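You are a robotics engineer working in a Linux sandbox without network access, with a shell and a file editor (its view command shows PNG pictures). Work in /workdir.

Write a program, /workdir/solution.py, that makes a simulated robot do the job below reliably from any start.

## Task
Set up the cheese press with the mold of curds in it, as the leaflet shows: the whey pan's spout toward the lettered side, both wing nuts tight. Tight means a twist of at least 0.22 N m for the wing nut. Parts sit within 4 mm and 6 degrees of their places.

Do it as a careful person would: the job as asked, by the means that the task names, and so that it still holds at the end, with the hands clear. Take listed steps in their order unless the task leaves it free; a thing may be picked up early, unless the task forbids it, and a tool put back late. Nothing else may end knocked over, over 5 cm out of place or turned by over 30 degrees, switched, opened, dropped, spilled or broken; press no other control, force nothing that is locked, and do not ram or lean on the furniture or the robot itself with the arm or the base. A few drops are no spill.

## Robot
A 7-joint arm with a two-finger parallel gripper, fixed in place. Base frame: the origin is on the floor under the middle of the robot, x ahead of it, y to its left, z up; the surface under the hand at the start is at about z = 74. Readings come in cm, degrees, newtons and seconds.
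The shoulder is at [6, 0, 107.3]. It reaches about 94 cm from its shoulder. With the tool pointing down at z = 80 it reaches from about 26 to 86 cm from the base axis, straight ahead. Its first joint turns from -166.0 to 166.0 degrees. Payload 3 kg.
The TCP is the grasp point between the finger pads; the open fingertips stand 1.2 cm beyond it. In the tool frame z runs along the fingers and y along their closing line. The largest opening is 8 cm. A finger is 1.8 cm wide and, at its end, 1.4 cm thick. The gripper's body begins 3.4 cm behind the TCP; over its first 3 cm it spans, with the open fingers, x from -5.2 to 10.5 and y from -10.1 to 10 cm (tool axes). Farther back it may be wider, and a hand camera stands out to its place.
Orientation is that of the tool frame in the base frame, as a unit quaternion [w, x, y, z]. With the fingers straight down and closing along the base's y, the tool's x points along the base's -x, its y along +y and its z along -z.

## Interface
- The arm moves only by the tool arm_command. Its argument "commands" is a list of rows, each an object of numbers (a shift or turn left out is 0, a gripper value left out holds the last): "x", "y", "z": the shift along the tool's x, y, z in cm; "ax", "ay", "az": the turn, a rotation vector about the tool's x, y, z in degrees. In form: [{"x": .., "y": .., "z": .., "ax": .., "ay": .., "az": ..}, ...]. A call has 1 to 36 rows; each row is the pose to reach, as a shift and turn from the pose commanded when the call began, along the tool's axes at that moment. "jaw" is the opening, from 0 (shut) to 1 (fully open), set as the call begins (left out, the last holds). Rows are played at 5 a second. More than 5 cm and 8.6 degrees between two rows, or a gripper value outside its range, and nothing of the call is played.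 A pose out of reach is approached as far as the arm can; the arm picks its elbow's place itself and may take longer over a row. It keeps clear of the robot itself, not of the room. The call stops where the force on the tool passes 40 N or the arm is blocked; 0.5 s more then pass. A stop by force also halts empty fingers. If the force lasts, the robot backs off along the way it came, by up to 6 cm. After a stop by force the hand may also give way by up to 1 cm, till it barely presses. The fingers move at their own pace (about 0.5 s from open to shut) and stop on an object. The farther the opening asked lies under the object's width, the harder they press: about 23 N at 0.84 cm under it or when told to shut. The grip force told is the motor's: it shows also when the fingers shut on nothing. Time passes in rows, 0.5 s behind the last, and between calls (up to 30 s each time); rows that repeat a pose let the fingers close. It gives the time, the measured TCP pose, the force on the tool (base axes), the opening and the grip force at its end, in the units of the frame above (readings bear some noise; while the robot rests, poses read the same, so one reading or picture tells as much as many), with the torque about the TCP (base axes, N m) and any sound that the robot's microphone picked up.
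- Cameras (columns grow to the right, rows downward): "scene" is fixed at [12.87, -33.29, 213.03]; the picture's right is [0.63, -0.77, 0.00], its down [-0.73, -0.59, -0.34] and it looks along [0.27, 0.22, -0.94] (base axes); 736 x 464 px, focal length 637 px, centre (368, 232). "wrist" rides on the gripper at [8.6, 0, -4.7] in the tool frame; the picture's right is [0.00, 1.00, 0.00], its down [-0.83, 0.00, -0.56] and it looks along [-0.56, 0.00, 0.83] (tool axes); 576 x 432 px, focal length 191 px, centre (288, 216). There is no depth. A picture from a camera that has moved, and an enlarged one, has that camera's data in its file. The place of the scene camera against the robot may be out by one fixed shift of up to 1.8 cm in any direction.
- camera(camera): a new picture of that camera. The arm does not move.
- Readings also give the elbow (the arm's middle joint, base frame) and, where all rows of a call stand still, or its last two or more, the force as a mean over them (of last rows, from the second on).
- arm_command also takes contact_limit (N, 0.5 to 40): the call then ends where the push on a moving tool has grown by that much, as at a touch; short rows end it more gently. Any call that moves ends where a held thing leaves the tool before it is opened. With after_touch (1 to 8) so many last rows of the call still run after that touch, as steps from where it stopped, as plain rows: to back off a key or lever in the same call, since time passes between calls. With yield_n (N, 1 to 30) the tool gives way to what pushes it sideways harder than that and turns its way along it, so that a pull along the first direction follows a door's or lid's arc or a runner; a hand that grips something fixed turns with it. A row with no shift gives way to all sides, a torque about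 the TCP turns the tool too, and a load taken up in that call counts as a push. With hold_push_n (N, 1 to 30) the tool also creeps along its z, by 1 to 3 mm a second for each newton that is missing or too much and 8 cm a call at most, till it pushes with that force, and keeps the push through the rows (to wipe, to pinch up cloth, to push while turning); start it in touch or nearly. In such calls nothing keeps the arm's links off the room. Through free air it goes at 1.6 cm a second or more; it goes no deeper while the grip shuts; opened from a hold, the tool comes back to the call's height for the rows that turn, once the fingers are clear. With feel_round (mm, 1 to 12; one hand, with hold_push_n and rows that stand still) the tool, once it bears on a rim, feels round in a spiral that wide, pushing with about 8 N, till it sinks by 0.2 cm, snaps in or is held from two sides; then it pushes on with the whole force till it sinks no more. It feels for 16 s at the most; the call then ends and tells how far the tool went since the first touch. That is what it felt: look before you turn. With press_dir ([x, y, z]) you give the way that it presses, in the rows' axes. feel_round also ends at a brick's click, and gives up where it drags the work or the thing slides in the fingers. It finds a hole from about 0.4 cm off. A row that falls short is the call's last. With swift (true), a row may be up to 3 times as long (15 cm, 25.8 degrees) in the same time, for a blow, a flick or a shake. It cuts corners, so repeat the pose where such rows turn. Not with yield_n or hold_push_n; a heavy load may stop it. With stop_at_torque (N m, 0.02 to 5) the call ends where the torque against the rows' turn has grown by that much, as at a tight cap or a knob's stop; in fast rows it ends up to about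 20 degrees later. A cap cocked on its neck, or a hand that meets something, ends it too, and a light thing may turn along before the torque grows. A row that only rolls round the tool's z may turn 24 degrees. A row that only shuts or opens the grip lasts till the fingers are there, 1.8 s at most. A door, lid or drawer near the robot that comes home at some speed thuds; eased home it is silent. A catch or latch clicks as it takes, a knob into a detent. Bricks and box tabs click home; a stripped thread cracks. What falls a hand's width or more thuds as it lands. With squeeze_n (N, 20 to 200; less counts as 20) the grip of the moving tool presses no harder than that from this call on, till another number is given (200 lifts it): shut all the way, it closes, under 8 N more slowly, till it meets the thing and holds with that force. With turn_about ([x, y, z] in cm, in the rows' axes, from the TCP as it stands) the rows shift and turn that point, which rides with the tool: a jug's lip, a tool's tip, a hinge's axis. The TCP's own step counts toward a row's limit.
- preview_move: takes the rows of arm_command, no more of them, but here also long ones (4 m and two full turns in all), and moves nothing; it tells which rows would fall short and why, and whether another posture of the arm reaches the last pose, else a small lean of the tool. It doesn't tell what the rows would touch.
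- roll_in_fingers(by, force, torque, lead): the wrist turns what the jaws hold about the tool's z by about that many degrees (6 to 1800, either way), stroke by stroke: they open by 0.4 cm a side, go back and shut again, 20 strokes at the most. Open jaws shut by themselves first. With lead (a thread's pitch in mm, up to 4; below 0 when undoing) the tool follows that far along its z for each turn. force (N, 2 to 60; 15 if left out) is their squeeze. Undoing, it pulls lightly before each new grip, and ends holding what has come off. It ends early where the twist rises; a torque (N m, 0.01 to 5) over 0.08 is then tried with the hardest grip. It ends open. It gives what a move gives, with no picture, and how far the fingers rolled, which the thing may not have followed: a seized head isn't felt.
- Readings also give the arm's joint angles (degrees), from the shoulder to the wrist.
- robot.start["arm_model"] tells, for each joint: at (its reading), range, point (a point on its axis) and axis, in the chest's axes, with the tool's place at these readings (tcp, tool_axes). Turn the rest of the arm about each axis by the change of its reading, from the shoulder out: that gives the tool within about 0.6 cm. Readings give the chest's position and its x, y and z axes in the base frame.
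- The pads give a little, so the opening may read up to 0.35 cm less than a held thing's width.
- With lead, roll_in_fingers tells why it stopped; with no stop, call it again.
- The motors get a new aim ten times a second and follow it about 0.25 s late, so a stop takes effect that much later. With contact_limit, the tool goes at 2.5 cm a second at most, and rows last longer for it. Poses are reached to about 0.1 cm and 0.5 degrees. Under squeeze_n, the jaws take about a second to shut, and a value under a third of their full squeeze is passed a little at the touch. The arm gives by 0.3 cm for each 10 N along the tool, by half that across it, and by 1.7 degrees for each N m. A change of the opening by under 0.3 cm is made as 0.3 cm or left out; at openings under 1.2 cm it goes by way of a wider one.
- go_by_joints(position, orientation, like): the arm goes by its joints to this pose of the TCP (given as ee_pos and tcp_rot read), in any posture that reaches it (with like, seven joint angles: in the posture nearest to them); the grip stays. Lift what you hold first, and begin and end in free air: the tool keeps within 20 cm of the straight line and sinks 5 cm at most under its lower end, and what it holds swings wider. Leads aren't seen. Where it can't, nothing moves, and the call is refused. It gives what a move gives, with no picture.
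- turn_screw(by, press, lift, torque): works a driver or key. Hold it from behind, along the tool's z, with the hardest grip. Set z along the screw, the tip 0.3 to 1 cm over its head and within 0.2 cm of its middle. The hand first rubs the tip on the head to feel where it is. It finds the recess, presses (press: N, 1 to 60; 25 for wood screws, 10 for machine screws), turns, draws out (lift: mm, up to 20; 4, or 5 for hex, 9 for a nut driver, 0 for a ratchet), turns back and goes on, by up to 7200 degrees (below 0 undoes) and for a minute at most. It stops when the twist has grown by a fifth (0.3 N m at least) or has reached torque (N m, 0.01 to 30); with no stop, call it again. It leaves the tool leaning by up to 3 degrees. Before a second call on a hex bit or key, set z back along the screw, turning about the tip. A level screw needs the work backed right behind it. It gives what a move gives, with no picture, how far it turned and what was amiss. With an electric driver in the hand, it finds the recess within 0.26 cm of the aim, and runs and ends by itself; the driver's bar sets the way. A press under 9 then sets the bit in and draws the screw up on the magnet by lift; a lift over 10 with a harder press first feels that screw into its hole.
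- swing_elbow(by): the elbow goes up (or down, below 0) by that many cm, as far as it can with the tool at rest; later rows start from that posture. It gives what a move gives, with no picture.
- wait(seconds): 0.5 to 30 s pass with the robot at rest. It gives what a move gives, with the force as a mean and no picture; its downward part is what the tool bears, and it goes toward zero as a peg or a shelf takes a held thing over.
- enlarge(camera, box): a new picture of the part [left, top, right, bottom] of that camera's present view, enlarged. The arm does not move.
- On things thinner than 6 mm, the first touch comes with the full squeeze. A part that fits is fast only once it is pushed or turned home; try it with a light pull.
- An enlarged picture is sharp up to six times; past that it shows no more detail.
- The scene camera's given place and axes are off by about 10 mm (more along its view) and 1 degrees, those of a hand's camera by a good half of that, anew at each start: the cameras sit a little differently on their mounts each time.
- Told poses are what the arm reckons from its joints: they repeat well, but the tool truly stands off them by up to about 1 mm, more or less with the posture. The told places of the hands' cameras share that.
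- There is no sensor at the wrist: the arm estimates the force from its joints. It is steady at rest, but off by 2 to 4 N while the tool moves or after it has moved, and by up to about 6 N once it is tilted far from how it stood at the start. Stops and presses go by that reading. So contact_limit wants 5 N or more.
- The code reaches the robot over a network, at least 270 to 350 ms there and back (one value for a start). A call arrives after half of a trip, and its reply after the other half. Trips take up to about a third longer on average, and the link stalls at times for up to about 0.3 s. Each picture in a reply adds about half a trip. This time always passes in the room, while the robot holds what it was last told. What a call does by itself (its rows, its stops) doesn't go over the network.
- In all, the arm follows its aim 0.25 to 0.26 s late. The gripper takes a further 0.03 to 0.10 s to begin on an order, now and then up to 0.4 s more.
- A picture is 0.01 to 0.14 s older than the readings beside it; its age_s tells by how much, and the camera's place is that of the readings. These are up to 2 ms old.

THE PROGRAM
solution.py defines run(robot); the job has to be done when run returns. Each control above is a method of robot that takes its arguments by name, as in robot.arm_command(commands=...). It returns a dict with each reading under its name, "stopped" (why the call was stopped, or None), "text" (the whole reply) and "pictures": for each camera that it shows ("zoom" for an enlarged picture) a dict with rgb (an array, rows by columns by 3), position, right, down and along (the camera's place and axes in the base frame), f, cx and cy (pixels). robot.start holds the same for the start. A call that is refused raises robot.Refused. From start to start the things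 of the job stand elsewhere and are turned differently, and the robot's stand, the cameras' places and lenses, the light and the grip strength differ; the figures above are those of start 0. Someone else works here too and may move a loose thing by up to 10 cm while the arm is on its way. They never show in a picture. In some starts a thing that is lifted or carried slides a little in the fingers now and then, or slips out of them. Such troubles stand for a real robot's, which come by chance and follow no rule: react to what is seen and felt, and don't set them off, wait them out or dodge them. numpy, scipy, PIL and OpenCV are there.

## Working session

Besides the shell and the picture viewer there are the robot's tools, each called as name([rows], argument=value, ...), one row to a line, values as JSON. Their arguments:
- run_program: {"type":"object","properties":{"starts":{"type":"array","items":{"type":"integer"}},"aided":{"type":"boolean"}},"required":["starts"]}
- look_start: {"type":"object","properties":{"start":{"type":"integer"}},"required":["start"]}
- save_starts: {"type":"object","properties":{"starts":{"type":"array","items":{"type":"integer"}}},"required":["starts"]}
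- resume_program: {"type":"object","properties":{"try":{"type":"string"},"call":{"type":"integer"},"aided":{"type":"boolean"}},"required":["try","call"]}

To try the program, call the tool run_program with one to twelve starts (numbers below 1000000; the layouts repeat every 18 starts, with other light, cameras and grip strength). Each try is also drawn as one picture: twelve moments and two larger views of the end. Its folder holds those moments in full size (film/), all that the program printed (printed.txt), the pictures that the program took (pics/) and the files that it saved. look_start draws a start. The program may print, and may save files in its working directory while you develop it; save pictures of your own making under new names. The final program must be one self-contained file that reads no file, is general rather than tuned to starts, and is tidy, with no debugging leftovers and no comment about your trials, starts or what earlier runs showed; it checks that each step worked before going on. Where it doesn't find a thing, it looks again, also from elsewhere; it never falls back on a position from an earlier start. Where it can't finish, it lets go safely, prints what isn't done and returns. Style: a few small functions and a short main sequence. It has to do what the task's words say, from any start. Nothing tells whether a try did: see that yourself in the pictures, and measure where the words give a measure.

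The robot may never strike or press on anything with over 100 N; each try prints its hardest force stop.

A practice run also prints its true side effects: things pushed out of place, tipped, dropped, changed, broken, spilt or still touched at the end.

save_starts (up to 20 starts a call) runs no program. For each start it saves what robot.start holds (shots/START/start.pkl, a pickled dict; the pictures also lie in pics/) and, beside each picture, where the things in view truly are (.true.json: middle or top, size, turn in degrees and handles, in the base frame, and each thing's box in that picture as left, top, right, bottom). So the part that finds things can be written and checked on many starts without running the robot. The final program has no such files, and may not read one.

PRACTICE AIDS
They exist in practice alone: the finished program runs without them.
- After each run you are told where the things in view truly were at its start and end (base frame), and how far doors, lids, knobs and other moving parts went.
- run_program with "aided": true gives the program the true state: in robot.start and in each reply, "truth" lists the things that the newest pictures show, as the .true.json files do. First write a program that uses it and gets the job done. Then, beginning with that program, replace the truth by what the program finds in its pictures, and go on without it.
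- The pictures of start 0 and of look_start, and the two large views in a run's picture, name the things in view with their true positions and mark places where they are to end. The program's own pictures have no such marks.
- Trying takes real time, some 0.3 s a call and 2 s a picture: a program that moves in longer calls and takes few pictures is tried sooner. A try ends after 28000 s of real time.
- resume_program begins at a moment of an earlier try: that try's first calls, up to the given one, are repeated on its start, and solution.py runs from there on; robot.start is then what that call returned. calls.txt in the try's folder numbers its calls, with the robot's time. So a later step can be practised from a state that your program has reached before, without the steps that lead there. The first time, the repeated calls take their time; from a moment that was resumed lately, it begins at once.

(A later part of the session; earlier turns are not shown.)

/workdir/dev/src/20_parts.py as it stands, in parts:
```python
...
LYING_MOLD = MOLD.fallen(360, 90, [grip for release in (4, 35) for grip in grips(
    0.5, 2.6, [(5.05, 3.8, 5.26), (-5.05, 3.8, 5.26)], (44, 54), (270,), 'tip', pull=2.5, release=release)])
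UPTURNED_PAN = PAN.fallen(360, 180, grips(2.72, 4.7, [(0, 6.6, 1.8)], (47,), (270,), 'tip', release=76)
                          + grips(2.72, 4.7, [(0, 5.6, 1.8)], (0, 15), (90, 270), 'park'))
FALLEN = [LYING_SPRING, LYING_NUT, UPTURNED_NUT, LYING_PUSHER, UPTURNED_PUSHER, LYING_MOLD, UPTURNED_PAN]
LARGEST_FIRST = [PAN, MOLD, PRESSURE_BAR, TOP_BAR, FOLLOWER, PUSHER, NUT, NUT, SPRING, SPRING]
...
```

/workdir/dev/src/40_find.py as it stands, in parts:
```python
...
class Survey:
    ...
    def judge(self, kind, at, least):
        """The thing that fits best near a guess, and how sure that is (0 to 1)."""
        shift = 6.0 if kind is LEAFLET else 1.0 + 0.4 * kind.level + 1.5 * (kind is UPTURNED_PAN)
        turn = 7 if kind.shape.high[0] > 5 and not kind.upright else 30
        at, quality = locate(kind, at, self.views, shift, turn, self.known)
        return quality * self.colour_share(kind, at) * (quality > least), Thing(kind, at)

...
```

```bash
cd /workdir; cat dev/src/50_arm.py
```

```text
# ---------------------------------------------------------------- the arm


class Trouble(Exception):
    """A step did not work out."""


class Arm:
    """Moves the tool in the base frame and takes pictures; `at` is where the tool is believed to be."""

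    def __init__(self, robot):
        self.robot, self.mount, self.bias = robot, np.eye(4), np.zeros(3)
        self.lens = robot.start['pictures']['wrist']
        self.take(robot.start)

    def take(self, reading, aim=None):
        """Readings are noisy, so the aim counts as reached unless they clearly differ from it."""
        self.reading = reading
        w, x, y, z = reading['tcp_rot']
        self.at = pose(*(reading['ee_pos'] + self.bias))
        self.at[:3, :3] = Rotation.from_quat([x, y, z, w]).as_matrix()
        if aim is not None and not reading['stopped'] and near(self.at, aim, 0.25, 1.2):
            self.at = aim
        return reading['stopped']

    @property
    def width(self):
        return self.reading['grip_width']

    @property
    def holds(self):
        return self.width > 0.12

    @property
    def torque(self):
        return self.reading['moment'][2]

    @property
    def joints(self):
        return np.array(self.reading['joint angles'])

    @property
    def twist(self):
        return polar(self.at, self.joints[6])[3]

    def view(self, picture):
        view = View(picture, self.mount, self.width)
        self.bias += 0.3 * (view.tool[:3, 3] - self.reading['ee_pos'] - self.bias)
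        self.at = view.tool
        return view

    def look(self, points=None, margin=1.0):
        """A picture, enlarged so that it holds the points and a margin (cm) round them."""
        if points is not None:
            size = np.array(self.lens['rgb'].shape[1::-1])
            points = apply(inv(self.at @ CAMERA @ self.mount), points)
            depth = np.maximum(points[:, 2:], 1.0)
            pixels = self.lens['f'] * points[:, :2] / depth + size / 2
            slack = self.lens['f'] * margin / depth
            low, high = np.clip((pixels - slack).min(axis=0), 0, size), np.clip((pixels + slack).max(axis=0), 0, size)
            half = size / 2 * max(1 / 6, ((high - low) / size).max())
            middle = np.clip((low + high) / 2, half, size - half)
            if half[0] < 0.47 * size[0]:
                box = np.r_[middle - half, middle + half].round().tolist()
                return self.view(self.robot.enlarge(camera='wrist', box=box)['pictures']['zoom'])
        return self.view(self.robot.camera(camera='wrist')['pictures']['wrist'])

    def panorama(self):
        """A picture with three times the detail, put together from enlarged parts of evened brightness."""
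        whole = self.robot.camera(camera='wrist')['pictures']['wrist']
        rgb = cv2.resize(whole['rgb'], None, fx=3, fy=3, interpolation=cv2.INTER_CUBIC)
        height, width = whole['rgb'].shape[:2]
        for left, top in itertools.product((0, width, 2 * width), (0, height)):
            box = [left / 3, top / 3, (left + width) / 3, (top + height) / 3]
            part = self.robot.enlarge(camera='wrist', box=box)['pictures']['zoom']['rgb']
            tile = rgb[top:top + height, left:left + width]
            wanted, given = (cv2.blur(image + np.float32(5), (81, 81)) for image in (tile, part))
            tile[:] = np.clip(part * wanted / given, 0, 255)
        return self.view({**whole, 'rgb': rgb, **{key: 3 * whole[key] for key in ('f', 'cx', 'cy')}})

    def play(self, steps, **options):
        rows = [dict(zip(('x', 'y', 'z', 'ax', 'ay', 'az'), map(float, step))) for step in steps]
        return self.take(self.robot.arm_command(commands=rows, **options), self.at @ pose(*steps[-1]))

    def move(self, goal, speed=14.0, **options):
        """A straight move that starts and ends softly (speed in cm/s). Gives why it stopped, if it did."""
        step = unpose(inv(self.at) @ goal)
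        rows = min(int(max(np.linalg.norm(step[:3]) * 5 / speed, np.linalg.norm(step[3:]) / 5)) + 1, 36)
        share = np.arange(1, rows + 1) / rows if 'contact_limit' in options else eased(rows)
        return self.play(np.outer(share, step), **options)

    def go(self, goal, speed=14.0):
        """A move through free air."""
        self.move(goal, speed)
        self.expect(goal)

    def sink(self, goal, touch=12):
        """A slow move down among the things, which ends at any touch."""
        self.move(goal, 2.5, contact_limit=touch)
        self.expect(goal)

    def glide(self, goal, roll):
        """A move round the robot's axis that brings the last joint to about roll."""
        begin, end = polar(self.at, self.joints[6]), polar(goal, roll)
        length = np.abs(end - begin) * [np.radians(max(begin[1], end[1])), 1, 1, 0, 0, 0]
        turn = abs(end[0] - begin[0] + end[3] - begin[3]) + np.linalg.norm((end - begin)[4:])
        rows = int(max(np.linalg.norm(length) / 2.8, turn / 5)) + 2
        path = [unpolar(begin + (end - begin) * share) for share in eased(rows)]
        for first in range(0, rows, 36):
            if self.play([unpose(inv(self.at) @ at) for at in path[first:first + 36]]):
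                break
        self.expect(goal)

    def roll_to(self, twist):
        turn = self.twist - twist
        goal, rows = self.at @ pose(rz=turn), int(abs(turn) / 20) + 1
        self.play([(0, 0, 0, 0, 0, turn * row / rows) for row in range(1, rows + 1)])
        self.expect(goal)

    def screw(self, angle, pace):
        """Rolls on along a nut's thread, by pace degrees a row. Gives whether the twist ended that early."""
        rows = int(angle / pace) + 1
        for part in np.array_split(np.full(rows, angle / rows), rows // 35 + 1):
            turns = np.cumsum([*part, 0])
            if self.play([(0, 0, PITCH * turn / 360, 0, 0, turn) for turn in turns], stop_at_torque=0.5):
                return True
        return False

    def expect(self, goal):
        if self.reading['stopped'] or not near(self.at, goal, 1.0, 4.0):
            raise Trouble(f'the arm did not arrive ({self.reading["stopped"] or "out of reach"})')

    def swing(self, goal, joints):
        """A move by the joints, into a given posture."""
        x, y, z, w = Rotation.from_matrix(goal[:3, :3]).as_quat().tolist()
        try:
            reading = self.robot.go_by_joints(position=(goal[:3, 3] - self.bias).tolist(), orientation=[w, x, y, z],
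                                              like=joints.tolist())
        except self.robot.Refused as refusal:
            raise Trouble(f'the arm cannot go there ({refusal})') from None
        self.take(reading, goal)
        self.expect(goal)

    def fingers(self, opening, **options):
        for _ in range(3):
            self.play(np.zeros((2, 6)), jaw=float(np.clip(opening / 8, 0, 1)), **options)
            if abs(self.width - opening) < 0.4 or self.reading['finger_force'] > 8:
                break


def eased(rows):
    share = np.arange(1, rows + 1) / rows
    return 3 * share ** 2 - 2 * share ** 3


def bearing(at):
    """A pose's azimuth and distance from the first joint's axis."""
    out = at[:2, 3] - SHOULDER
    return heading(out), np.linalg.norm(out)


def polar(at, roll):
    """A tool pose as azimuth, radius, height, twist (the one nearest to the last joint's roll) and lean."""
    azimuth, radius = bearing(at)
    lean = Rotation.align_vectors(-at[:3, 2], [0, 0, 1])[0]
    twist = wrap(heading(lean.inv().apply(at[:3, 0])) - azimuth - 180 + roll) - roll
    return np.r_[azimuth, radius, at[2, 3], twist, apply(pose(rz=-azimuth), lean.as_rotvec(degrees=True))[:2]]


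def unpolar(values):
    azimuth, radius, z, twist, rx, ry = values
    return pose(*SHOULDER, rz=azimuth) @ pose(radius, 0, z, rx, ry) @ tool_pose(0, 0, 0, 180 + twist)


def balls(xs, ys, zs, radius, margin):
    """Rows of (x, y, z, radius, wanted margin) that line a box."""
    axes = [np.linspace(min(v) + radius, max(v) - radius, int(np.ceil((np.ptp(v) - 2 * radius) / (1.4 * radius))) + 1)
            for v in (xs, ys, zs)]
    return [(*p, radius, margin) for p in itertools.product(*axes) if any(v in (a[0], a[-1]) for v, a in zip(p, axes))]


@functools.cache
def hand_balls(opening):
    rows = (balls((-2.1, 2.1), (-10.1, 10.1), (-10.5, -3.4), 1.2, 1.0) + balls((-5.2, -2.4), (-1.6, 1.6), (-8.6, -4.7), 0.8, 1.0)
            + balls((-3, 3), (-9.5, 9.5), (-14.5, -10.5), 1.8, 1.2)
            + [(3 * np.cos(a), 3 * np.sin(a), z, 1.5, 1.2) for a in np.arange(12) * np.pi / 6 for z in (-11.8, -14)]
            + [(9.0, y, -6.7, 1.65, 1.0) for y in (-0.4, 0.4)] + [(x, 0, 0.4 * x - 10.7, 0.9, 1.0) for x in (3, 4.2, 5.4, 6.6)])
    for s in (-1, 1):
        inner = opening / 2
        rows += balls((-0.9, 0.9), (s * inner, s * (inner + 1.4)), (-0.5, 1.2), 0.45, 0.2)
        rows += [(x, s * (inner + y), z, 0.7, 0.4) for x in (-0.3, 0.3) for y, z in ((1.5, -1.2), (2.1, -2.1), (2.1, -3))]
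    return np.array(rows)


class Chain:
    """The arm's kinematics, worked out for many postures at once."""

    def __init__(self, start):
        model = start['arm_model']
        self.zero, self.limits = np.array(model['at']), np.array(model['range'])
        self.points, self.axes = np.array(model['point']) + start['chest position'], unit(np.array(model['axis']))
        self.tool = pose(*np.add(model['tcp'], start['chest position']))
        self.tool[:3, :3] = Rotation.from_matrix(np.array(model['tool_axes']).T).as_matrix()
        wrist, ahead, left = self.points[5], self.axes[4], self.axes[5]
        forearm = [(0, 0, 5), (0, 4.5, 5), (0, 8.5, 5), (5, 9, 4), (10, 9, 4), (14, 8, 4.2), (18, 5, 5.5), (23, 1, 6), (30, 0, 6)]
        head = [apply(self.tool, (0, 0, z)) for z in (-17, -21, -25)]
        self.balls = ([(4, wrist - back * ahead + side * left, r) for back, side, r in forearm]
                      + [(5, p, 4.8) for p in head + [(head[1] + wrist) / 2]])

    def links(self, joints):
        """For each posture and joint, how the link behind that joint has moved from the model's posture."""
        moves = np.tile(np.eye(4), (len(joints), 7, 1, 1))
        turns = Rotation.from_rotvec(((joints - self.zero)[..., None] * self.axes).reshape(-1, 3), degrees=True)
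        moves[..., :3, :3] = turns.as_matrix().reshape(-1, 7, 3, 3)
        moves[..., :3, 3] = self.points - np.einsum('nkij,kj->nki', moves[..., :3, :3], self.points)
        for k in range(1, 7):
            moves[:, k] = moves[:, k - 1] @ moves[:, k]
        return moves

    def follow(self, goals, joints, rounds=6, weights=np.ones(7)):
        """Joint angles for tool poses, reached from the given ones by least motion, and their margins to the limits."""
        for _ in range(rounds):
            moves = self.links(joints)
            axes = np.einsum('nkij,kj->nki', moves[..., :3, :3], self.axes)
            points = np.einsum('nkij,kj->nki', moves[..., :3, :3], self.points) + moves[..., :3, 3]
            tools = moves[:, 6] @ self.tool
            turn = Rotation.from_matrix(goals[:, :3, :3] @ tools[:, :3, :3].transpose(0, 2, 1)).as_rotvec()
            error = np.c_[goals[:, :3, 3] - tools[:, :3, 3], 30 * turn]
            slopes = np.dstack([np.cross(axes, tools[:, None, :3, 3] - points), 30 * axes]) * weights[:, None]
            step = np.degrees(slopes @ np.linalg.solve(slopes.transpose(0, 2, 1) @ slopes + 0.5 * np.eye(6), error[..., None]))[..., 0]
            joints = joints + step / np.maximum(1, np.abs(step).max(axis=1, keepdims=True) / 20)
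            joints[:, 3] = np.maximum(joints[:, 3], 34)
        margins = np.minimum(joints - self.limits[:, 0], self.limits[:, 1] - joints) / [1, 1, 1, 0.4, 1, 1, 1]
        return joints, np.where(np.linalg.norm(error, axis=1) < 0.3, margins.min(axis=1), -1)

    def solve(self, goals, swivels):
        """The same for given angles of the third joint, which swings the elbow aside."""
        azimuth = heading((goals[:, :2, 3] - SHOULDER).T)
        joints = np.tile([0.0, 10, 0, 110, 0, 60, 0], (len(goals), 1))
        joints[:, 0], joints[:, 2], joints[:, 6] = azimuth - swivels, swivels, azimuth - heading(goals[:, :2, 0].T) + 180
        joints = self.follow(goals, joints, 12, np.arange(7) != 2)[0]
        joints[:, 6] = wrap(joints[:, 6] - self.limits[6].mean()) + self.limits[6].mean()
        return self.follow(goals, joints, 3, np.arange(7) != 2)

    def room(self, joints, obstacles):
        """The forearm's and wrist's distance from the obstacles, in wanted margins."""
        moves = self.links(joints)
        gaps = [obstacles.query(moves[:, k, :3, :3] @ p + moves[:, k, :3, 3], distance_upper_bound=12)[0] - r
                for k, p, r in self.balls]
        return np.min(gaps, axis=0) / 2.0


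def hand_room(tools, opening, obstacles):
    """The hand's distance from the obstacles and the table, in wanted margins, at these poses and over them."""
    rows = hand_balls(opening)
    centres = rows[:, :3] @ tools[:, :3, :3].transpose(0, 2, 1) + tools[:, None, :3, 3]
    gaps = np.min([obstacles.query(centres + [0, 0, up], distance_upper_bound=4)[0] for up in (0, 3, 7)], axis=0)
    return ((np.minimum(gaps, centres[..., 2] - TABLE) - rows[:, 3]) / rows[:, 4]).min(axis=1)


@dataclass
class Stance:
    at: np.ndarray
    swivel: float = 0.0
    cost: float = 0.0


PARKING = 6.0  # what it costs, against an awkward stance, to set a part down and take it anew


@dataclass
class Plan:
    cost: float
    thing: Thing
    grip: Grip = None
    pick: Stance = None
    put: Stance = None


def best_stance(chain, tools, grip, obstacles):
    """Of several tool poses the one that the arm comes down to with most room; its cost is infinite if none will do."""
    tools = np.array(tools)
    hand = np.min([hand_room(np.array([grip.drawn(at, share) @ at for at in tools]), grip.opening, obstacles) for share in (0, 1)], axis=0)
    picks, swivels = np.array(list(itertools.product(np.argsort(-hand, kind='stable'), (0, -25, 25, -45, 45)))).T
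    usable = hand[picks] >= min(0.3, hand.max())
    tools, hand, swivels = tools[picks[usable]], hand[picks[usable]], swivels[usable]
    joints, margin, room = None, np.inf, np.inf
    for up, back in (1, 0), (0.65, 0), (0.4, 0), (0.2, 0), (0, 0), (0, 1), (0.2, 1), (0.4, 1):
        if back and not grip.pull:
            break
        goals = np.array([raised(grip.drawn(at, back) @ at, up * max(TABLE + 27 - at[2, 3], 0)) for at in tools])
        joints, spare = chain.solve(goals, swivels) if joints is None else chain.follow(goals, joints)
        margin, room = np.minimum(margin, spare), np.minimum(room, chain.room(joints, obstacles))
    costs = (3 * np.maximum(1.6 - hand, 0) ** 2 + 3 * np.maximum(1.6 - room, 0) ** 2 + np.maximum(1 - margin / 25, 0) ** 2
             + np.abs(swivels) / 80 + np.abs(joints[:, 6] + 20) / 400 + np.maximum(1 - (joints[:, 3] - 34) / 20, 0) ** 2)
    costs[(np.minimum(hand, room) < 0.3) | (margin < 5)] = np.inf
    k = costs.argmin()
    return Stance(tools[k], swivels[k], costs[k])
```

```bash
cd /workdir; sed -n 1,290p dev/src/60_steps.py
```

```text
# ---------------------------------------------------------------- what is where

SAFE = TABLE + 29.0
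HELD, SLID = np.array([0.06, 0.04, 0.06, 0.7, 0.7, 0.7]), np.array([0.4, 0.05, 0.4, 1.0, 6.0, 1.5])


class Bench:
    """The things on the table as far as they are known, and the looks that keep them known."""

    def __init__(self, robot):
        self.arm, self.chain = Arm(robot), Chain(robot.start)
        self.things, self.press, self.scenery, self.top = [], None, np.zeros((0, 3)), None
        self.held, self.hold, self.last_seen, self.refuted = None, None, {}, []

    def obstacles(self, without=None, axis=None):
        points = np.vstack([self.scenery] + [apply(t.at, t.kind.shape.cloud) for t in self.things if t is not without])
        if axis is not None:
            points = points[np.linalg.norm(points[:, :2] - axis[:2, 3], axis=1) > 0.7]
        return cKDTree(points)

    def others(self, thing, shift=np.eye(4)):
        """What may hide a thing; with shift, as it would stand if the press had moved so."""
        if self.held:
            self.held.at = self.arm.at @ self.hold
        return [(t.kind.shape, shift @ t.at if t.seated else t.at) for t in self.things
                if t is not thing and (t is self.held or apart(t.at, thing.at) < 25)]

    def aloft(self, at, swivel=0.0):
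        """The pose over another at which the hand and its load pass over everything, and its joint angles."""
        points = hand_balls(8.0)[:, :3]
        if self.held:
            points = np.vstack([points, apply(self.hold, self.held.kind.shape.points)])
        at = raised(at, max(SAFE - apply(at, points)[:, 2].min(), 0))
        outward = unit(at[:2, 3] - SHOULDER) * np.sign(np.hypot(*at[:2, 3]) - 55)
        tools = np.array([pose(*-back * outward) @ at for back in range(0, 20, 2)])
        joints, margin = self.chain.solve(tools, np.full(len(tools), swivel))
        k = np.argmax((margin > 4) & (joints[:, 3] > 38))
        return tools[k], joints[k]

    def rise(self):
        up = self.aloft(self.arm.at)[0]
        if up[2, 3] > self.arm.at[2, 3] + 0.5:
            self.arm.go(up)

    def travel(self, at, swivel=0.0):
        """Up and across, to the air over a pose."""
        arm = self.arm
        self.rise()
        goal, joints = self.aloft(at, swivel)
        arm.glide(goal, joints[6])
        while abs(arm.joints[2] - swivel) > 10:
            before = arm.joints[2]
            arm.swing(goal, self.chain.solve(goal[None], [before + np.clip(swivel - before, -30, 30)])[0][0])
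            if abs(arm.joints[2] - swivel) > abs(before - swivel) - 5:
                break

    def lookout(self, azimuth, radius=38, height=48, twist=0):
        self.travel(unpolar([azimuth, radius, TABLE + height, twist, 0, 0]))
        return self.arm.panorama()

    def find_press(self):
        for azimuth in 30, 0, 60:
            self.press = Survey([self.lookout(azimuth)], []).find(PRESS, 0.3)
            if self.press and self.calibrate():
                self.things.append(self.press)
                return
        raise Trouble('the press is not to be seen')

    def calibrate(self):
        """Sees the press from all round, which gives its pose and the error of the camera's mount."""
        press, views, fits = self.press, [], []
        for turn, tilt, height in (-90, 20, 34), (-90, 0, 31), (0, 0, 32), (0, 25, 34), (45, 0, 41), (90, 0, 31), (90, 20, 34), (170, 0, 32):
            self.travel(tool_pose(*press.at[:2, 3], TABLE + height, bearing(press.at)[0] + 180 + turn, tilt))
            views.append(self.arm.look(press.points, 2.0))
        at, mount = search(PRESS.shape, press.at, views, [2, 2, 0, 0, 0, 5], 0.4), self.arm.mount.copy()
        for reach in 1.2, 0.5:
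            at = fit(PRESS.shape, at, views, [2, 2, 0, 0, 0, 5], reach, mount=mount)[0]
        for turn in 0, 180:
            start = search(PRESS.shape, at @ pose(rz=turn), views, [0.2, 0.6, 0, 0, 0, 0], 0.1)
            fits.append(fit(PRESS.shape, start, views, [1, 1, 0, 0, 0, 3], 0.4, mount=mount) + (mount.copy(),))
        press.at, quality, mount = max(fits, key=lambda f: f[1])
        if quality > 0.5:
            self.arm.mount = mount
        return quality > 0.5

    def find_parts(self):
        survey = Survey([self.lookout(bearing(self.press.at)[0] + aside) for aside in (32, 0, -32)], self.things)
        found = [survey.find(LEAFLET, 0.3)] + [survey.find(kind) for kind in LARGEST_FIRST]
        self.things += [thing for thing in found if thing]
        self.scenery, self.top = survey.scenery(), survey.top
        for kind in dict.fromkeys(LARGEST_FIRST):
            self.loose(kind)

    def loose(self, kind):
        """The parts of a kind that are not yet seated, once those that are missing have been looked for."""
        for _ in range(LARGEST_FIRST.count(kind) - sum(t.kind.name == kind.name for t in self.things)):
            self.things += filter(None, [self.seek(kind)])
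        return [t for t in self.things if t.kind.name == kind.name and not t.seated]

    def seek(self, kind):
        """Looks for a part where it was seen last, then all over the table, then for one that lies on something."""
        last = self.last_seen.get(kind.name, self.press.at)
        (azimuth, radius), (ahead, over_press) = bearing(last), bearing(self.press.at)
        fallen = [other for other in FALLEN if other.upright is kind and kind.name in self.last_seen]
        for lookout in ((azimuth, np.clip(radius - 6, 38, 66), 38), (ahead + 32,), (ahead - 32,), (ahead, over_press),
                        *[(ahead, over_press, 44, twist) for twist in (90, -90, 170)]):
            if thing := Survey([self.lookout(*lookout)], self.things).find(kind, 0.45, fallen, self.refuted):
                if thing.kind is LYING_MOLD:
                    self.check_ends(thing)
                askew = repeats(thing, self.refuted) and self.seek_askew(thing.kind, thing.at)
                return askew or thing
        seats = [(self.press.at @ pose(x, 0, z), kind.entry) for other, x, z in STEPS if other is kind]
        for place in seats + [(pose(*last[:2, 3], TABLE, rz=heading(last[:2, 0])),)]:
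            if thing := self.seek_askew(kind, *place):
                return thing

    def seek_askew(self, kind, place, top=2.2):
        azimuth, radius = bearing(place)
        views = [self.lookout(azimuth, np.clip(radius, 38, 66), 36, twist) for twist in (-90, 0, 90)]
        return Survey(views, []).find_askew(kind, place, top, self.things)

    def check_ends(self, thing):
        """Sees a lying mold from both ends, since from above its mouth looks like its bottom."""
        ends, views = [thing.at, thing.at @ pose(rz=180)], []
        for at in ends:
            self.travel(at @ tool_pose(0, 7, 30, 90))
            views.append(self.arm.look(thing.points, 3.0))
        found = [locate(thing.kind, at, views, 2.0, 12, self.others(thing)) for at in ends]
        NOTE(' ends', [f[1] for f in found])
        thing.at = max(found, key=lambda f: f[1])[0]

    def forget(self, thing):
        self.things.remove(thing)
        self.last_seen[thing.kind.name] = thing.at

    def refute(self, thing, why):
        self.things.remove(thing)
        self.refuted.append(thing)
        self.last_seen.setdefault(thing.kind.name, thing.at)
        return Trouble(f'the {thing.kind.name} {why}')

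    def sight(self, thing, shift, turn, least=0.5):
        """Looks at a resting thing anew; it has to be about where it was."""
        view = self.arm.look(thing.points, shift + 0.5)
        at, quality = locate(thing.kind, thing.at, [view], shift, turn, self.others(thing))
        if quality < least:
            raise self.refute(thing, 'is not where it was')
        thing.at = at

    def check_spout(self, pan):
        """The pan is square but for its spout, so that is looked for on all four sides."""
        sides = [pan.at @ pose(rz=turn) for turn in (0, 90, 180, 270)]
        view = self.arm.look(np.vstack([apply(at, SPOUT.points) for at in sides]))
        found = [fit(SPOUT, at, [view], 0.1 * LEVEL, 0.15, self.others(pan) + [(PAN_SHAPE, at)])[1] for at in sides]
        NOTE('spout', np.array(found))
        if np.argmax(found):
            pan.at = sides[np.argmax(found)]
            raise Trouble("the whey pan's spout is on another side")

    def fit_press(self, at):
        view, others = self.arm.look(apply(at, PRESS.shape.points)), self.others(self.press, at @ inv(self.press.at))
        if len(view.edges(PRESS.shape, at, others)[0]) < 80:
            return at, 0.0
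        return fit(PRESS.shape, at, [view], [0.1, 0.1, 0, 0, 0, 0.4], 0.25, others)

    def check_press(self):
        """Follows the press, and what is on it, if it has been nudged or moved. Gives whether it was seen."""
        press = self.press
        at, quality = self.fit_press(press.at)
        if 0 < quality < 0.65:
            load = [(self.held.kind.shape, self.held.at)] if self.held else []
            moved = self.fit_press(locate(PRESS, press.at, [self.arm.look()], 11, 25, load)[0])
            at, quality = max((at, quality), moved, key=lambda f: f[1])
        if quality > 0.5:
            shift = at @ inv(press.at)
            for thing in [press] + [t for t in self.things if t.seated]:
                thing.at = shift @ thing.at
        return quality > 0.5

    def inspect(self):
        """Measures how the part sits in the fingers. A slide must fit clearly better, the more so if it is not downward."""
        arm, thing = self.arm, self.held
        shape, others = thing.kind.shape, self.others(thing)
        view = arm.look(thing.points)
        at, quality = fit(shape, thing.at, [view], HELD * thing.kind.settle, 0.3, others, view.tool)
        slid = search(shape, thing.at, [view], [0.9, 0, 0.9, 0, 14, 0], 0.15, others, view.tool)
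        slid, better = fit(shape, slid, [view], SLID, 0.3, others, view.tool)
        slide = unpose(pose(*-view.tool[:3, 3]) @ slid @ inv(thing.at) @ pose(*view.tool[:3, 3]))
        if better > quality + 0.04 + 0.4 * np.linalg.norm(slide[:2]) + 0.02 * np.linalg.norm(slide[3:]):
            at, quality = slid, better
        if quality < 0.25 or not arm.holds:
            raise Trouble(f'the {thing.kind.name} is not in the fingers as it was')
        self.hold = inv(view.tool) @ at


# ---------------------------------------------------------------- taking and placing

NUDGES = [(0, 0), (0, 0), (1, 0), (-1, 0), (0, 1), (0, -1)]


class Handling(Bench):
    def __init__(self, robot):
        super().__init__(robot)
        self.tried, self.opening = collections.Counter(), 8.0

    def seat(self, step):
        kind, x, z = step
        seat = self.press.at @ pose(x, 0, z)
        if kind in (FOLLOWER, PUSHER):
            seat[:2, 3] = next(t for t in self.things if t.kind is (MOLD if kind is FOLLOWER else FOLLOWER)).at[:2, 3]
        return pose(*seat[:3, 3], rz=bearing(seat)[0] + 70) if kind is NUT else seat

    def stance(self, kind, grip, at, obstacles):
        return best_stance(self.chain, [at @ pose(rz=turn) @ grip.at for turn in kind.turns()], grip, obstacles)

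    def plan(self, thing, seat=None):
        """The cheapest way to take a thing and seat it; without a stance at the seat it has to be parked first."""
        kind, best = thing.kind, Plan(np.inf, thing)
        around, around_seat = self.obstacles(thing), self.obstacles(thing, seat)
        for cost, grip in sorted(((g.cost + self.tried[g], g) for g in kind.grips), key=lambda pair: pair[0]):
            if cost >= best.cost:
                break
            pick, put = self.stance(kind, grip, thing.at, around), None
            if grip.use == 'rake' and around.query(apply(grip.drawn(pick.at) @ thing.at, kind.shape.cloud))[0].min() < 1:
                continue
            if grip.use == 'tip':
                cost += self.stance(kind, grip, thing.at @ kind.tipped(grip.release), around).cost
            if grip.use == 'seat' and seat is not None and cost + pick.cost < best.cost:
                put = self.stance(kind, grip, seat, around_seat)
                put = put if put.cost < PARKING else None
            best = min(best, Plan(cost + pick.cost + (put.cost if put else PARKING), thing, grip, pick, put), key=lambda p: p.cost)
        return best

    def choose(self, step):
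        """The plan for a step's part or, if that cannot be reached, for moving its nearest neighbour away."""
        loose = self.loose(step[0])
        if not loose:
            raise Trouble(f'the {step[0].name} is not to be seen')
        plan = min((self.plan(thing, self.seat(step)) for thing in loose), key=lambda p: p.cost)
        neighbours = [t for t in self.things if t.kind.grips and not t.seated and 0 < apart(t.at, plan.thing.at) < 22]
        for neighbour in sorted(neighbours, key=lambda t: apart(t.at, plan.thing.at)):
            plan = plan if plan.grip else self.plan(neighbour)
        if not plan.grip:
            raise self.refute(loose[0], 'cannot be reached')
        return plan

    def reach(self, plan):
        """Brings the open fingers down round a part, which is checked on the way for having been moved."""
        arm, thing, grip = self.arm, plan.thing, plan.grip
        thing.at, self.opening = plan.pick.at @ inv(grip.at), grip.opening
        self.travel(plan.pick.at, plan.pick.swivel)
        arm.fingers(self.opening)
        self.sight(thing, 1.5, 12, 0.4)
        if thing.kind is PAN:
            self.check_spout(thing)
        self.tried[grip] += 1
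        back = grip.drawn(plan.pick.at, grip.use != 'rake')
        arm.sink(raised(back @ thing.at @ grip.at, 6))
        self.sight(thing, 0.5, 4, 0.55)
        arm.sink(raised(back @ thing.at @ grip.at, 0 if back[:2, 3].any() else 2.5))
        arm.sink(thing.at @ grip.at, 8)

    def rake(self, plan):
        """Draws a bar that lies too far out to be gripped nearer, with a finger behind it."""
        arm, begin = self.arm, self.arm.at
        arm.move(plan.grip.drawn(begin) @ begin, 2.5, contact_limit=9)
        plan.thing.at = pose(*(arm.at - begin)[:2, 3] * 0.9) @ plan.thing.at
        self.tried[plan.grip] -= 1
        arm.go(plan.grip.drawn(begin, -0.1) @ arm.at, 4)

    def grasp(self, plan):
        arm, thing, grip = self.arm, plan.thing, plan.grip
        arm.fingers(0, squeeze_n=thing.kind.squeeze)
        if abs(arm.width - grip.width) > min(0.45, grip.width / 2):
            raise self.refute(thing, 'is not between the fingers')
        self.tried[grip] -= 1

    def tip(self, plan):
        """Stands up a fallen part that would swing in the fingers if its edge left the table."""
        arm, thing, grip = self.arm, plan.thing, plan.grip
        self.grasp(plan)
        self.forget(thing)
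        path = [thing.at @ thing.kind.tipped(angle) @ grip.at for angle in np.linspace(thing.kind.angle, grip.release, 31)[1:]]
        arm.play([unpose(inv(arm.at) @ at) for at in path], contact_limit=15)

    def lift(self, plan):
        arm, thing, grip = self.arm, plan.thing, plan.grip
        self.grasp(plan)
```

```bash
cd /workdir; sed -n 290,545p dev/src/60_steps.py; cat dev/hook.py; cat dev/main0.py
```

```text
        self.grasp(plan)
        self.held, self.hold = thing, inv(arm.at) @ thing.at
        arm.go(raised(arm.at, 3), 6)
        self.inspect()
        if grip.use == 'turn':
            thing.kind, self.hold = grip.becomes or thing.kind.upright, self.hold @ inv(thing.kind.tipped(grip.release))

    def over(self, place, height):
        """The tool's pose that brings the held part over a place, turned as little as its symmetry allows."""
        turn, period = heading((inv(place) @ self.arm.at @ self.hold)[:2, 0]), self.held.kind.period
        return raised(place, height) @ pose(rz=turn - wrap(turn, period) if period else turn) @ inv(self.hold)

    def lower(self, place, height, depth=0.3):
        """Lets the held part down from a height till it bears on something. Gives how far over the place that is."""
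        arm = self.arm
        arm.sink(self.over(place, height))
        arm.move(self.over(place, -depth), 2.0, contact_limit=7)
        if not arm.holds:
            raise Trouble(f'the {self.held.kind.name} left the fingers')
        return (arm.at @ self.hold)[2, 3] - place[2, 3]

    def let_go(self, place):
        arm, thing = self.arm, self.held
        thing.at = place @ pose(rz=heading((inv(place) @ arm.at @ self.hold)[:2, 0]))
        arm.fingers(self.opening)
        self.held = None

    def park(self):
        """Sets the held part down where it has room and is easy to take. One that has had a fall is then looked at anew."""
        thing, kind, obstacles = self.held, self.held.kind, self.obstacles(self.held)
        outline = kind.shape.cloud[::len(kind.shape.cloud) // 60 + 1]
        inland = ~widened(~self.top, (np.abs(outline[:, :2]).max() + 5) / CELL) & (AWAY > 42) & (AWAY < 68)
        places = [pose(*xy, TABLE, rz=turn) for xy in CHART[::8, ::8][inland[::8, ::8]] for turn in kind.turns(45)]
        rooms = [obstacles.query(apply(at, outline) * [1, 1, 0] + [0, 0, TABLE + 1])[0].min() for at in places]
        best, place, stance = np.inf, None, None
        for n, k in enumerate(np.argsort(rooms)[:-150:-1]):
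            if rooms[k] < 1 or n >= 24 and best < PARKING:
                break
            now, later = (self.stance(kind, grip, places[k], obstacles) for grip in (Grip(inv(self.hold), 0, self.opening), kind.grips[0]))
            if now.cost + min(later.cost, PARKING) < best:
                best, place, stance = now.cost + min(later.cost, PARKING), places[k], now
        if not stance:
            raise Trouble(f'there is no room to set the {kind.name} down')
        self.travel(stance.at, stance.swivel)
        self.lower(place, 2.5, 0.0)
        self.let_go(place)
        if kind.name in self.last_seen:
            self.forget(thing)

    def carry(self, plan):
        """Brings the held part over the press and sees where that stands, from aside if the part hides it."""
        self.travel(plan.put.at, plan.put.swivel)
        self.inspect()
        above, seen = self.arm.at, self.check_press()
        for aside in sorted((above @ pose(y=y) for y in (12, -12)), key=lambda at: abs(bearing(at)[1] - 50)):
            if not seen:
                self.arm.go(aside)
                seen = self.check_press()
                self.arm.go(above)
        if not seen:
            raise Trouble('the press is not to be seen')

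    def put(self, step):
        arm, thing, kind = self.arm, self.held, self.held.kind
        for nudge in NUDGES:
            arm.sink(self.over(self.seat(step), kind.entry + 1.5))
            self.check_press()
            self.inspect()
            rest = self.lower(pose(*0.2 * arm.at[:2, :2] @ nudge) @ self.seat(step), kind.entry + 0.5)
            NOTE('seat', kind.name, rest)
            if rest < 0.45:
                break
            arm.go(raised(arm.at, kind.entry + 1 - rest), 4)
        else:
            raise Trouble(f'the {kind.name} does not go into its place')
        self.let_go(self.seat(step))
        arm.go(raised(arm.at, 5), 8)
        self.check_press()
        self.sight(thing, 0.5, 4, 0.45)
        off = unpose(inv(self.seat(step)) @ thing.at)
        if np.linalg.norm(off[:2]) > (0.45 if kind is SPRING else 0.3) or abs(wrap(off[5], kind.period or 1)) > 4:
            raise Trouble(f'the {kind.name} sits beside its place')
        thing.seated = True

    def recover(self, step=None):
        """Frees the hand. A part that has left it over its seat is first looked for there."""
        arm, thing = self.arm, self.held
        if thing:
            arm.fingers(0)
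            thing.at = arm.at @ self.hold
            if arm.holds:
                self.park()
            elif step and thing.kind is step[0] and apart(thing.at, self.seat(step)) < 3:
                self.let_go(self.seat(step))
            else:
                self.held = None
                self.forget(thing)
        arm.fingers(self.opening)
        self.rise()


# ---------------------------------------------------------------- the job

ATTEMPTS = 16           # at each step
TIGHT = 0.3             # N m: the twist asked for, with a margin for the error of its reading
FORK = 3.0              # the opening at which the fingers' edges drive a nut's wings
SNUG = TABLE + 21.95    # under this height a nut is about to meet the top bar


class Job(Handling):
    def rod_top(self, x):
        """Measures a rod's end from two sides; the wrist ends wound back for the first turn of the nut."""
        arm, tip, views = self.arm, self.press.at @ pose(x, 0, ROD_TOP), []
        for twist in -20, 160:
            arm.roll_to(twist)
            views.append(arm.look(apply(tip, [(0, 0, 0), (0, 0, -1)]), 0.8))
        tip, quality = fit(ROD_END, search(ROD_END, tip, views, [0.4, 0.4, 0, 0, 0, 0], 0.1), views, [0.3, 0.3, 0.2, 0, 0, 0], 0.15)
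        if quality < 0.45:
            raise Trouble("the rod's end is not to be seen")
        return tip

    def start_nut(self, step):
        """Sets the held nut on its rod's end, into which it sinks a little, and gives it its first turn."""
        arm, nut = self.arm, self.held
        for nudge in NUDGES:
            arm.sink(self.over(self.seat(step), ROD_TOP - step[2] + 2.0))
            tip = self.rod_top(step[1])
            self.inspect()
            place = pose(*tip[:2, 3], tip[2, 3] - 0.6, rz=heading((arm.at @ self.hold)[:2, 0]))
            rest = self.lower(pose(*0.15 * arm.at[:2, :2] @ nudge) @ place, 1.0)
            NOTE('seat', nut.kind.name, rest)
            if rest < 0.25:
                break
            arm.go(raised(arm.at, 1.5), 4)
        else:
            raise Trouble('the wing nut does not go onto its rod')
        arm.screw(arm.twist + 60, 12)
        self.let_go(place)
        self.sight_nut(nut)
        nut.seated = True

    def sight_nut(self, nut):
        view = self.arm.look(nut.points)
        at = search(NUT.shape, nut.at, [view], [0.4, 0.4, 0, 0, 0, 90], 0.1)
        at, quality = fit(NUT.shape, at, [view], [0.1, 0.1, 0.1, 0, 0, 5], 0.2)
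        if quality < 0.4:
            raise Trouble('a wing nut is not on its rod')
        nut.at = at

    def straddle(self, nut):
        """Brings the open fingers round a nut on its rod, with the wrist wound back."""
        arm, azimuth = self.arm, bearing(nut.at)[0]
        if not near(pose(*arm.at[:3, 3]), pose(*nut.at[:3, 3]), 3, 1):
            self.travel(tool_pose(*nut.at[:3, 3], azimuth + 270))
            arm.fingers(self.opening)
            self.check_press()
            self.sight_nut(nut)
            arm.sink(tool_pose(*nut.at[:3, 3] + [0, 0, 2], azimuth + 270))
        self.sight_nut(nut)
        twist = (heading(nut.at[:2, 0]) - azimuth - 10) % 180 - 15
        arm.roll_to(twist)
        arm.go(tool_pose(*nut.at[:3, 3] + [0, 0, 2], azimuth + 180 + twist), 4)

    def turn_nut(self, nut):
        """Gives a nut up to half a turn, with the fingers as a fork. Gives whether it is tight."""
        arm = self.arm
        self.straddle(nut)
        arm.fingers(FORK)
        free = arm.torque
        if arm.screw(arm.twist + 60, 12 if nut.at[2, 3] > SNUG else 3):
            for _ in range(12):
                if arm.torque < free + 2 * TIGHT:
                    arm.play([(0, 0, 0, 0, 0, 1)] * 2)
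        wound = arm.torque
        arm.fingers(self.opening)
        NOTE('twist', wound - arm.torque, nut.at[2, 3])
        return wound - arm.torque > TIGHT

    def run_down(self, nut):
        """Screws a nut down to just over the top bar, so that neither nut tips the bars."""
        for _ in range(20):
            if nut.at[2, 3] < SNUG + PITCH / 2:
                return True
            if self.turn_nut(nut) and nut.at[2, 3] > SNUG + PITCH:
                raise Trouble('a wing nut jams on its rod')
        nut.seated = False
        raise Trouble('a wing nut does not take its thread')

    def tighten(self):
        """Tightens the nuts in turn, till each one is still tight after the other."""
        tight = []
        for nut in [t for t in self.things if t.kind is NUT] * 12:
            tight.append(self.turn_nut(nut))
            if tight[-3:] == [True] * 3:
                return True
        return False

    def install(self, step):
        """Takes a step of the leaflet one move further. Gives whether it is done."""
        kind = step[0]
        thing = next((t for t in self.things if t.kind is kind and t.seated and apart(t.at, self.seat(step)) < 3), None)
        if not thing:
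            plan = self.choose(step)
            self.reach(plan)
            if plan.grip.use in ('rake', 'tip'):
                (self.rake if plan.grip.use == 'rake' else self.tip)(plan)
                return False
            self.lift(plan)
            if not plan.put:
                self.park()
                return False
            self.carry(plan)
            (self.start_nut if kind is NUT else self.put)(step)
            thing = plan.thing
        return kind is not NUT or self.run_down(thing)

    def insist(self, action, failure, *step):
        """Repeats an action till it is done, and frees the hand in between."""
        for attempt in range(ATTEMPTS):
            try:
                if attempt:
                    self.recover(*step)
                if action(*step):
                    return
            except Trouble as trouble:
                print(f'Again: {trouble}.')
        raise Trouble(failure)

    def withdraw(self):
        """Leaves the hand empty and clear. A part that finds no better place is set down right where it is."""
        arm = self.arm
        with contextlib.suppress(Trouble):
            self.recover()
        if self.held:
            lowest = apply(arm.at @ self.hold, self.held.kind.shape.points)[:, 2].min()
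            arm.move(raised(arm.at, TABLE - lowest), 2.5, contact_limit=7)
            self.let_go(arm.at @ self.hold)
        with contextlib.suppress(Trouble):
            self.travel(unpolar([bearing(arm.at)[0], 40, TABLE + 45, 0, 0, 0]))


def run(robot):
    job = Job(robot)
    try:
        job.find_press()
        job.find_parts()
        for step in STEPS:
            job.insist(job.install, f'the {step[0].name} is not in its place', step)
        job.insist(job.tighten, 'the wing nuts are not tight')
        print('The press is set up and both wing nuts are tight.')
    except Trouble as trouble:
        print(f'Not done: {trouble}.')
    job.withdraw()


# ================================================================ development only
import pickle, time, base64, traceback
np.set_printoptions(precision=2, suppress=True, linewidth=200)
DEV = dict(all={}, calls=0, pics=0, truth=None, robot=None, job=None, clock=0)
NAMES = {'cheese press': PRESS, 'whey pan': PAN, 'cheese mold': MOLD, 'follower disc': FOLLOWER, 'pusher block': PUSHER,
         'pressure bar': PRESSURE_BAR, 'press spring': SPRING, 'top bar': TOP_BAR, 'wing nut': NUT}


def NOTE(*a):
    with open('log.txt', 'a') as f:
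        f.write(' '.join(str(round(float(v), 2) if isinstance(v, (float, np.floating)) else v) for v in a) + '\n')


def true_pose(t):
    at = pose(*t['centre'][:2], t['foot_top_z'][0], rz=t['yaw'])
    return at @ pose(0, {'cheese press': -0.25, 'whey pan': 1.65}.get(t['name'], 0))


class Spy:
    def __init__(self, robot):
        self._r, self.start, self.Refused = robot, robot.start, robot.Refused
        DEV['truth'] = robot.start.get('truth')

    def __getattr__(self, name):
        def call(**k):
            try:
                r = getattr(self._r, name)(**k)
            except self._r.Refused as e:
                NOTE('   REFUSED', name, e)
                raise
            DEV['calls'] += 1
            if r.get('truth'):
                DEV['truth'] = r['truth']
                DEV['all'].update({(t['name'], *np.round(t['centre'][:2])): t for t in r['truth']})
            if r.get('pictures'):
                DEV['pics'] += 1
                for p in r['pictures'].values():
                    p['n'] = DEV['pics']
            if 'ee_pos' in r:
                DEV['clock'], DEV['width'] = r['clock'], r['grip_width']
                o = {a: (round(b, 2) if isinstance(b, float) else b) for a, b in k.items() if a not in ('commands', 'position', 'orientation', 'like')}
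                d = np.array(list(k['commands'][-1].values())) if 'commands' in k else ''
                NOTE(f"   #{DEV['calls']} {r['clock']:.0f}s", name[:3], len(k.get('commands', [])), d, o or '', '->', np.array(r['ee_pos']), 'F', np.array(r['contact_force']).round(1),
                     'M', np.array(r['moment']), 'w', r['grip_width'], r['finger_force'], np.round(r['joint angles']).astype(int) if name == 'go_by_joints' or len(k.get('commands', [])) > 7 else round(r['joint angles'][6]),
                     (r['stopped'] or '').replace('the force on the tool changed by as much as was asked', 'TOUCH')[:60], [l for l in r['text'].split('\n') if ':' not in l[:45] or 'sound' in l or 'heard' in l] or '')
            return r
        return call


_view_init = View.__init__
def _vi(self, picture, mount, opening):
    _view_init(self, picture, mount, opening)
    self.n = picture.get('n', 0)
View.__init__ = _vi


def overlay(view, items, name):
    im = np.ascontiguousarray(view.rgb[..., ::-1]).copy()
    for shape, at, others in items:
        pts, _ = view.edges(shape, at, others, 250)
        for u, v in view.pixels(apply(at, pts)):
            cv2.circle(im, (int(u * 16), int(v * 16)), 12, (0, 255, 0), -1, cv2.LINE_AA, 4)
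    cv2.imwrite(name, im)


_fit = fit
def fit(shape, at, views, spread=LEVEL, reach=0.3, others=(), pivot=None, mount=None):
    now, q = _fit(shape, at, views, spread, reach, others, pivot, mount)
    if DEV.get('quiet'):
        return now, q
    name = next((n for n, k in NAMES.items() if k.shape is shape or any(f.name == k.name and f.shape is shape for f in FALLEN)), 'other')
    ts = [t for t in DEV['truth'] or [] if t['name'] == name]
    err = ''
    if ts:
        t = min(ts, key=lambda t: np.linalg.norm(true_pose(t)[:3, 3] - now[:3, 3]))
        err = ('err', now[:3, 3] - true_pose(t)[:3, 3], round(wrap(heading(now[:2, 0]) - t['yaw'], NAMES[name].period or 1e-9), 1), 'true tilt', t['tilt'])
    p = at if pivot is None else pivot
    NOTE(f' fit p{views[-1].n}', name, 'q', q, 'at', now[:3, 3], 'tilt', np.degrees(np.arccos(min(1, now[2, 2]))), 'moved', unpose(inv(p) @ now @ inv(at) @ p), *err,
         *(('mount', unpose(mount)) if mount is not None else ()))
    DEV['ov'] = DEV.get('ov', 0) + 1
    with open('fits.pkl', 'ab') as f:
        pickle.dump(dict(name=name, at=now, n=views[-1].n, width=DEV.get('width', 8), mount=inv(views[-1].told) @ views[-1].at, spread=spread, pivot=p, q=q), f)
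    if DEV.get('overlays', q < 0.55): overlay(views[-1], [(shape, now, others)], f"ov{views[-1].n:03d}_{DEV['ov']:03d}_{name.split()[-1]}.jpg")
    return now, q


_sinit = Survey.__init__
def _si(self, views, known):
    DEV['sv'] = DEV.get('sv', 0) + 1
    pickle.dump(dict(views=[dict(jpg=cv2.imencode('.png', v.rgb)[1], told=v.told, at=v.at, f=v.f, centre=v.centre) for v in views], width=DEV.get('width', 8),
                     known=[(t.kind.name, t.at) for t in known], truth=list(DEV['all'].values())), open(f"sv{DEV['sv']}.pkl", 'wb'))
    NOTE(' SURVEY', DEV['sv'])
    _sinit(self, views, known)
Survey.__init__ = _si
_find = Survey.find
def find(self, kind, *a):
    DEV['quiet'] = True
    thing = _find(self, kind, *a)
    DEV['quiet'] = False
    ts = [true_pose(t) for t in DEV['truth'] or [] if NAMES.get(t['name']) is kind]
    NOTE(' FIND', kind.name, f'LYING{FALLEN.index(thing.kind)}' if thing and thing.kind is not kind else '', *((thing.at[:2, 3], round(heading(thing.at[:2, 0])), 'err', min([np.linalg.norm(t[:2, 3] - thing.at[:2, 3]) for t in ts] + [99.0])) if thing else ('NONE',)), *(['TRUE', [(t['centre'], t['tilt']) for t in DEV['truth'] or [] if NAMES.get(t['name']) is kind], 0] if len(a) > 1 else []))
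    return thing
Survey.find = find


def print(*a, _print=print):
    NOTE('!!', DEV['clock'], *a, '| truth', [(t['name'], t['centre'], t['tilt']) for t in DEV['truth'] or [] if t['name'].split()[-1] in str(a) and t['name'] in NAMES])
    _print(*a)


def logged(name):
    inner = getattr(Job, name)
    def outer(self, *a):
        NOTE('>', name, *[f'{x.thing.kind.name} g{x.thing.kind.grips.index(x.grip)} {x.grip.use} cost {x.cost:.1f} sw {x.pick.swivel}' if isinstance(x, Plan) else x.name if isinstance(x, Kind) else '' for x in a])
        r = inner(self, *a)
        if name in ('find_parts', 'put', 'start_nut', 'run_down'):
            checkpoint(self, name + str(sum(t.seated for t in self.things)))
        return r
    setattr(Job, name, outer)
for _n in 'find_parts run_down reach rake tip park put start_nut recover seek tighten turn_nut withdraw'.split():
    if hasattr(Job, _n): logged(_n)


def checkpoint(job, tag):
    state = dict(mount=job.arm.mount, bias=job.arm.bias, scenery=job.scenery.astype(np.float16), top=np.packbits(job.top), things=[(t.kind.name + (str(FALLEN.index(t.kind)) if t.kind in FALLEN else ''), t.at, t.seated) for t in job.things],
                 held=job.things.index(job.held) if job.held else None, hold=job.hold, calls=DEV['calls'], at=job.arm.at, opening=job.opening,
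                 start={k: v for k, v in job.arm.robot.start.items() if k in ('arm_model', 'chest position')}, f=job.arm.lens['f'])
    pickle.dump(state, open(f'cp_{tag}.pkl', 'wb'))
    NOTE('== checkpoint', tag, 'call', DEV['calls'], 'clock', DEV['clock'], 'real', round(time.time() - DEV['t0']))


def restore(robot, blob):
    s = pickle.loads(base64.b64decode(blob))
    reading = robot.wait(seconds=0.5)
    robot.start = {**reading, **s['start'], 'pictures': robot.camera(camera='wrist')['pictures']}
    job = Job(robot)
    job.arm.mount[:], job.arm.bias, job.scenery, job.hold = s['mount'], s['bias'], s['scenery'].astype(float), s['hold']
    job.top, job.opening = np.unpackbits(s['top'])[:AWAY.size].reshape(AWAY.shape) > 0, s['opening']
    kinds = {k.name: k for k in [*NAMES.values(), LEAFLET]}
    kinds.update({k.name + str(n): k for n, k in enumerate(FALLEN)})
    job.things = [Thing(kinds[n], at, seated) for n, at, seated in s['things']]
    job.press = next(t for t in job.things if t.kind is PRESS)
    job.held = None if s['held'] is None else job.things[s['held']]
    return job


_run = run
def run(robot):
    DEV['t0'] = time.time()
    robot = Spy(robot)
    try:
        main(robot)
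    except Exception:
        NOTE('!! CRASH', traceback.format_exc())
        print('CRASH', traceback.format_exc()[-120:])
    pickle.dump(DEV['truth'], open('truth_end.pkl', 'wb'))


def carry_on(job, steps=STEPS, tighten=True):
    try:
        for step in steps:
            job.insist(job.install, f'the {step[0].name} is not in its place', step)
        if tighten:
            job.insist(job.tighten, 'the wing nuts are not tight')
        print('DONE')
    except Trouble as trouble:
        print(f'Not done: {trouble}.')
    job.withdraw()
main = _run
```

```bash
cd /workdir; python3 - <<'E'
import re
p='dev/src/20_parts.py'; s=open(p).read()
a=s.index("UPTURNED_PAN = "); b=s.index("FALLEN = [")
s=s[:a]+s[b:]
s=s.replace(", LYING_MOLD, UPTURNED_PAN]", ", LYING_MOLD]")
open(p,'w').write(s)
p='dev/src/40_find.py'; s=open(p).read()
s=s.replace(" + 1.5 * (kind is UPTURNED_PAN)","")
open(p,'w').write(s)
E
grep -n UPTURNED_PAN dev/src/*; cp -r dev/src dev/src_v5; awk 'length>120{print FILENAME": "FNR": "length}' dev/src/*.py | wc -l; awk 'length>120{print FILENAME": "FNR": "length}' dev/src/*.py | tr '\n' ' '; cat dev/main10.py dev/main10a.py dev/main11.py; python3 -m pyflakes --version; python3 -m pycodestyle --version
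```

```text
35
dev/src/20_parts.py: 75: 127 dev/src/20_parts.py: 107: 135 dev/src/20_parts.py: 116: 133 dev/src/20_parts.py: 120: 131 dev/src/20_parts.py: 125: 130 dev/src/20_parts.py: 127: 130 dev/src/20_parts.py: 131: 124 dev/src/20_parts.py: 142: 122 dev/src/20_parts.py: 146: 130 dev/src/30_vision.py: 62: 125 dev/src/30_vision.py: 162: 123 dev/src/30_vision.py: 166: 121 dev/src/30_vision.py: 175: 123 dev/src/40_find.py: 65: 134 dev/src/40_find.py: 103: 145 dev/src/40_find.py: 125: 122 dev/src/40_find.py: 139: 126 dev/src/40_find.py: 140: 125 dev/src/50_arm.py: 186: 129 dev/src/50_arm.py: 189: 128 dev/src/50_arm.py: 193: 122 dev/src/50_arm.py: 207: 130 dev/src/50_arm.py: 232: 135 dev/src/50_arm.py: 242: 121 dev/src/50_arm.py: 285: 139 dev/src/50_arm.py: 296: 122 dev/src/50_arm.py: 297: 121 dev/src/60_steps.py: 74: 141 dev/src/60_steps.py: 183: 124 dev/src/60_steps.py: 226: 121 dev/src/60_steps.py: 233: 131 dev/src/60_steps.py: 285: 127 dev/src/60_steps.py: 318: 124 dev/src/60_steps.py: 328: 139 dev/src/60_steps.py: 406: 132 def main(robot):
    job = restore(robot, BLOB)
    drops = dict(DROPS)
    inner = Job.carry
    def carry(self, plan):
        left = drops.get(self.held.kind.name)
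        if not left:
            return inner(self, plan)
        tilt = left.pop(0)
        self.rise()
        self.arm.go(self.arm.at @ pose(ry=tilt))
        goal = pose(*4 * unit(self.press.at[:2, 3] - self.arm.at[:2, 3])) @ self.arm.at
        self.arm.move(goal, 8, jaw=1.0)
        NOTE('!! DROP', self.held.kind.name, tilt)
        self.arm.robot.wait(seconds=3)
        thing, self.held = self.held, None
        thing.at = self.arm.at @ self.hold
        self.forget(thing)
        raise Trouble('dropped')
    Job.carry = carry
    carry_on(job, STEPS[FIRST:LAST], False)
DROPS, FIRST, LAST = {'spring': [0, 20, 0, 10], 'top bar': [0, 25]}, 5, 8
def topple(job, kind, lying, grip, angle):
    saved = kind.grips
    kind.grips = grips(*grip, (90,), 'turn', becomes=(lying, inv(resting(kind, angle))))
    thing = job.loose(kind)[0]
    plan = job.plan(thing)
    try:
        job.reach(plan); job.lift(plan); job.park()
    finally:
        kind.grips = saved
    job.rise()
    return thing

def main(robot):
    job = restore(robot, BLOB)
    thing = topple(job, PUSHER, LYING_PUSHER, (5.4, 7.8, [(0, 0, 3.6)], (40,)), 72)
    job.forget(thing)
    thing = job.loose(PUSHER)[0]
    t = [t for t in DEV['truth'] if t['name'] == 'pusher block']
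    NOTE(t)
    if abs(wrap(heading(thing.at[:2, 0]) - heading(job.last_seen['pusher block'][:2, 0]))) < 90:
        thing.at = thing.at @ pose(rz=180)
    carry_on(job, STEPS[3:4], False)
python3.13: No module named pyflakes
python3.13: No module named pycodestyle
```

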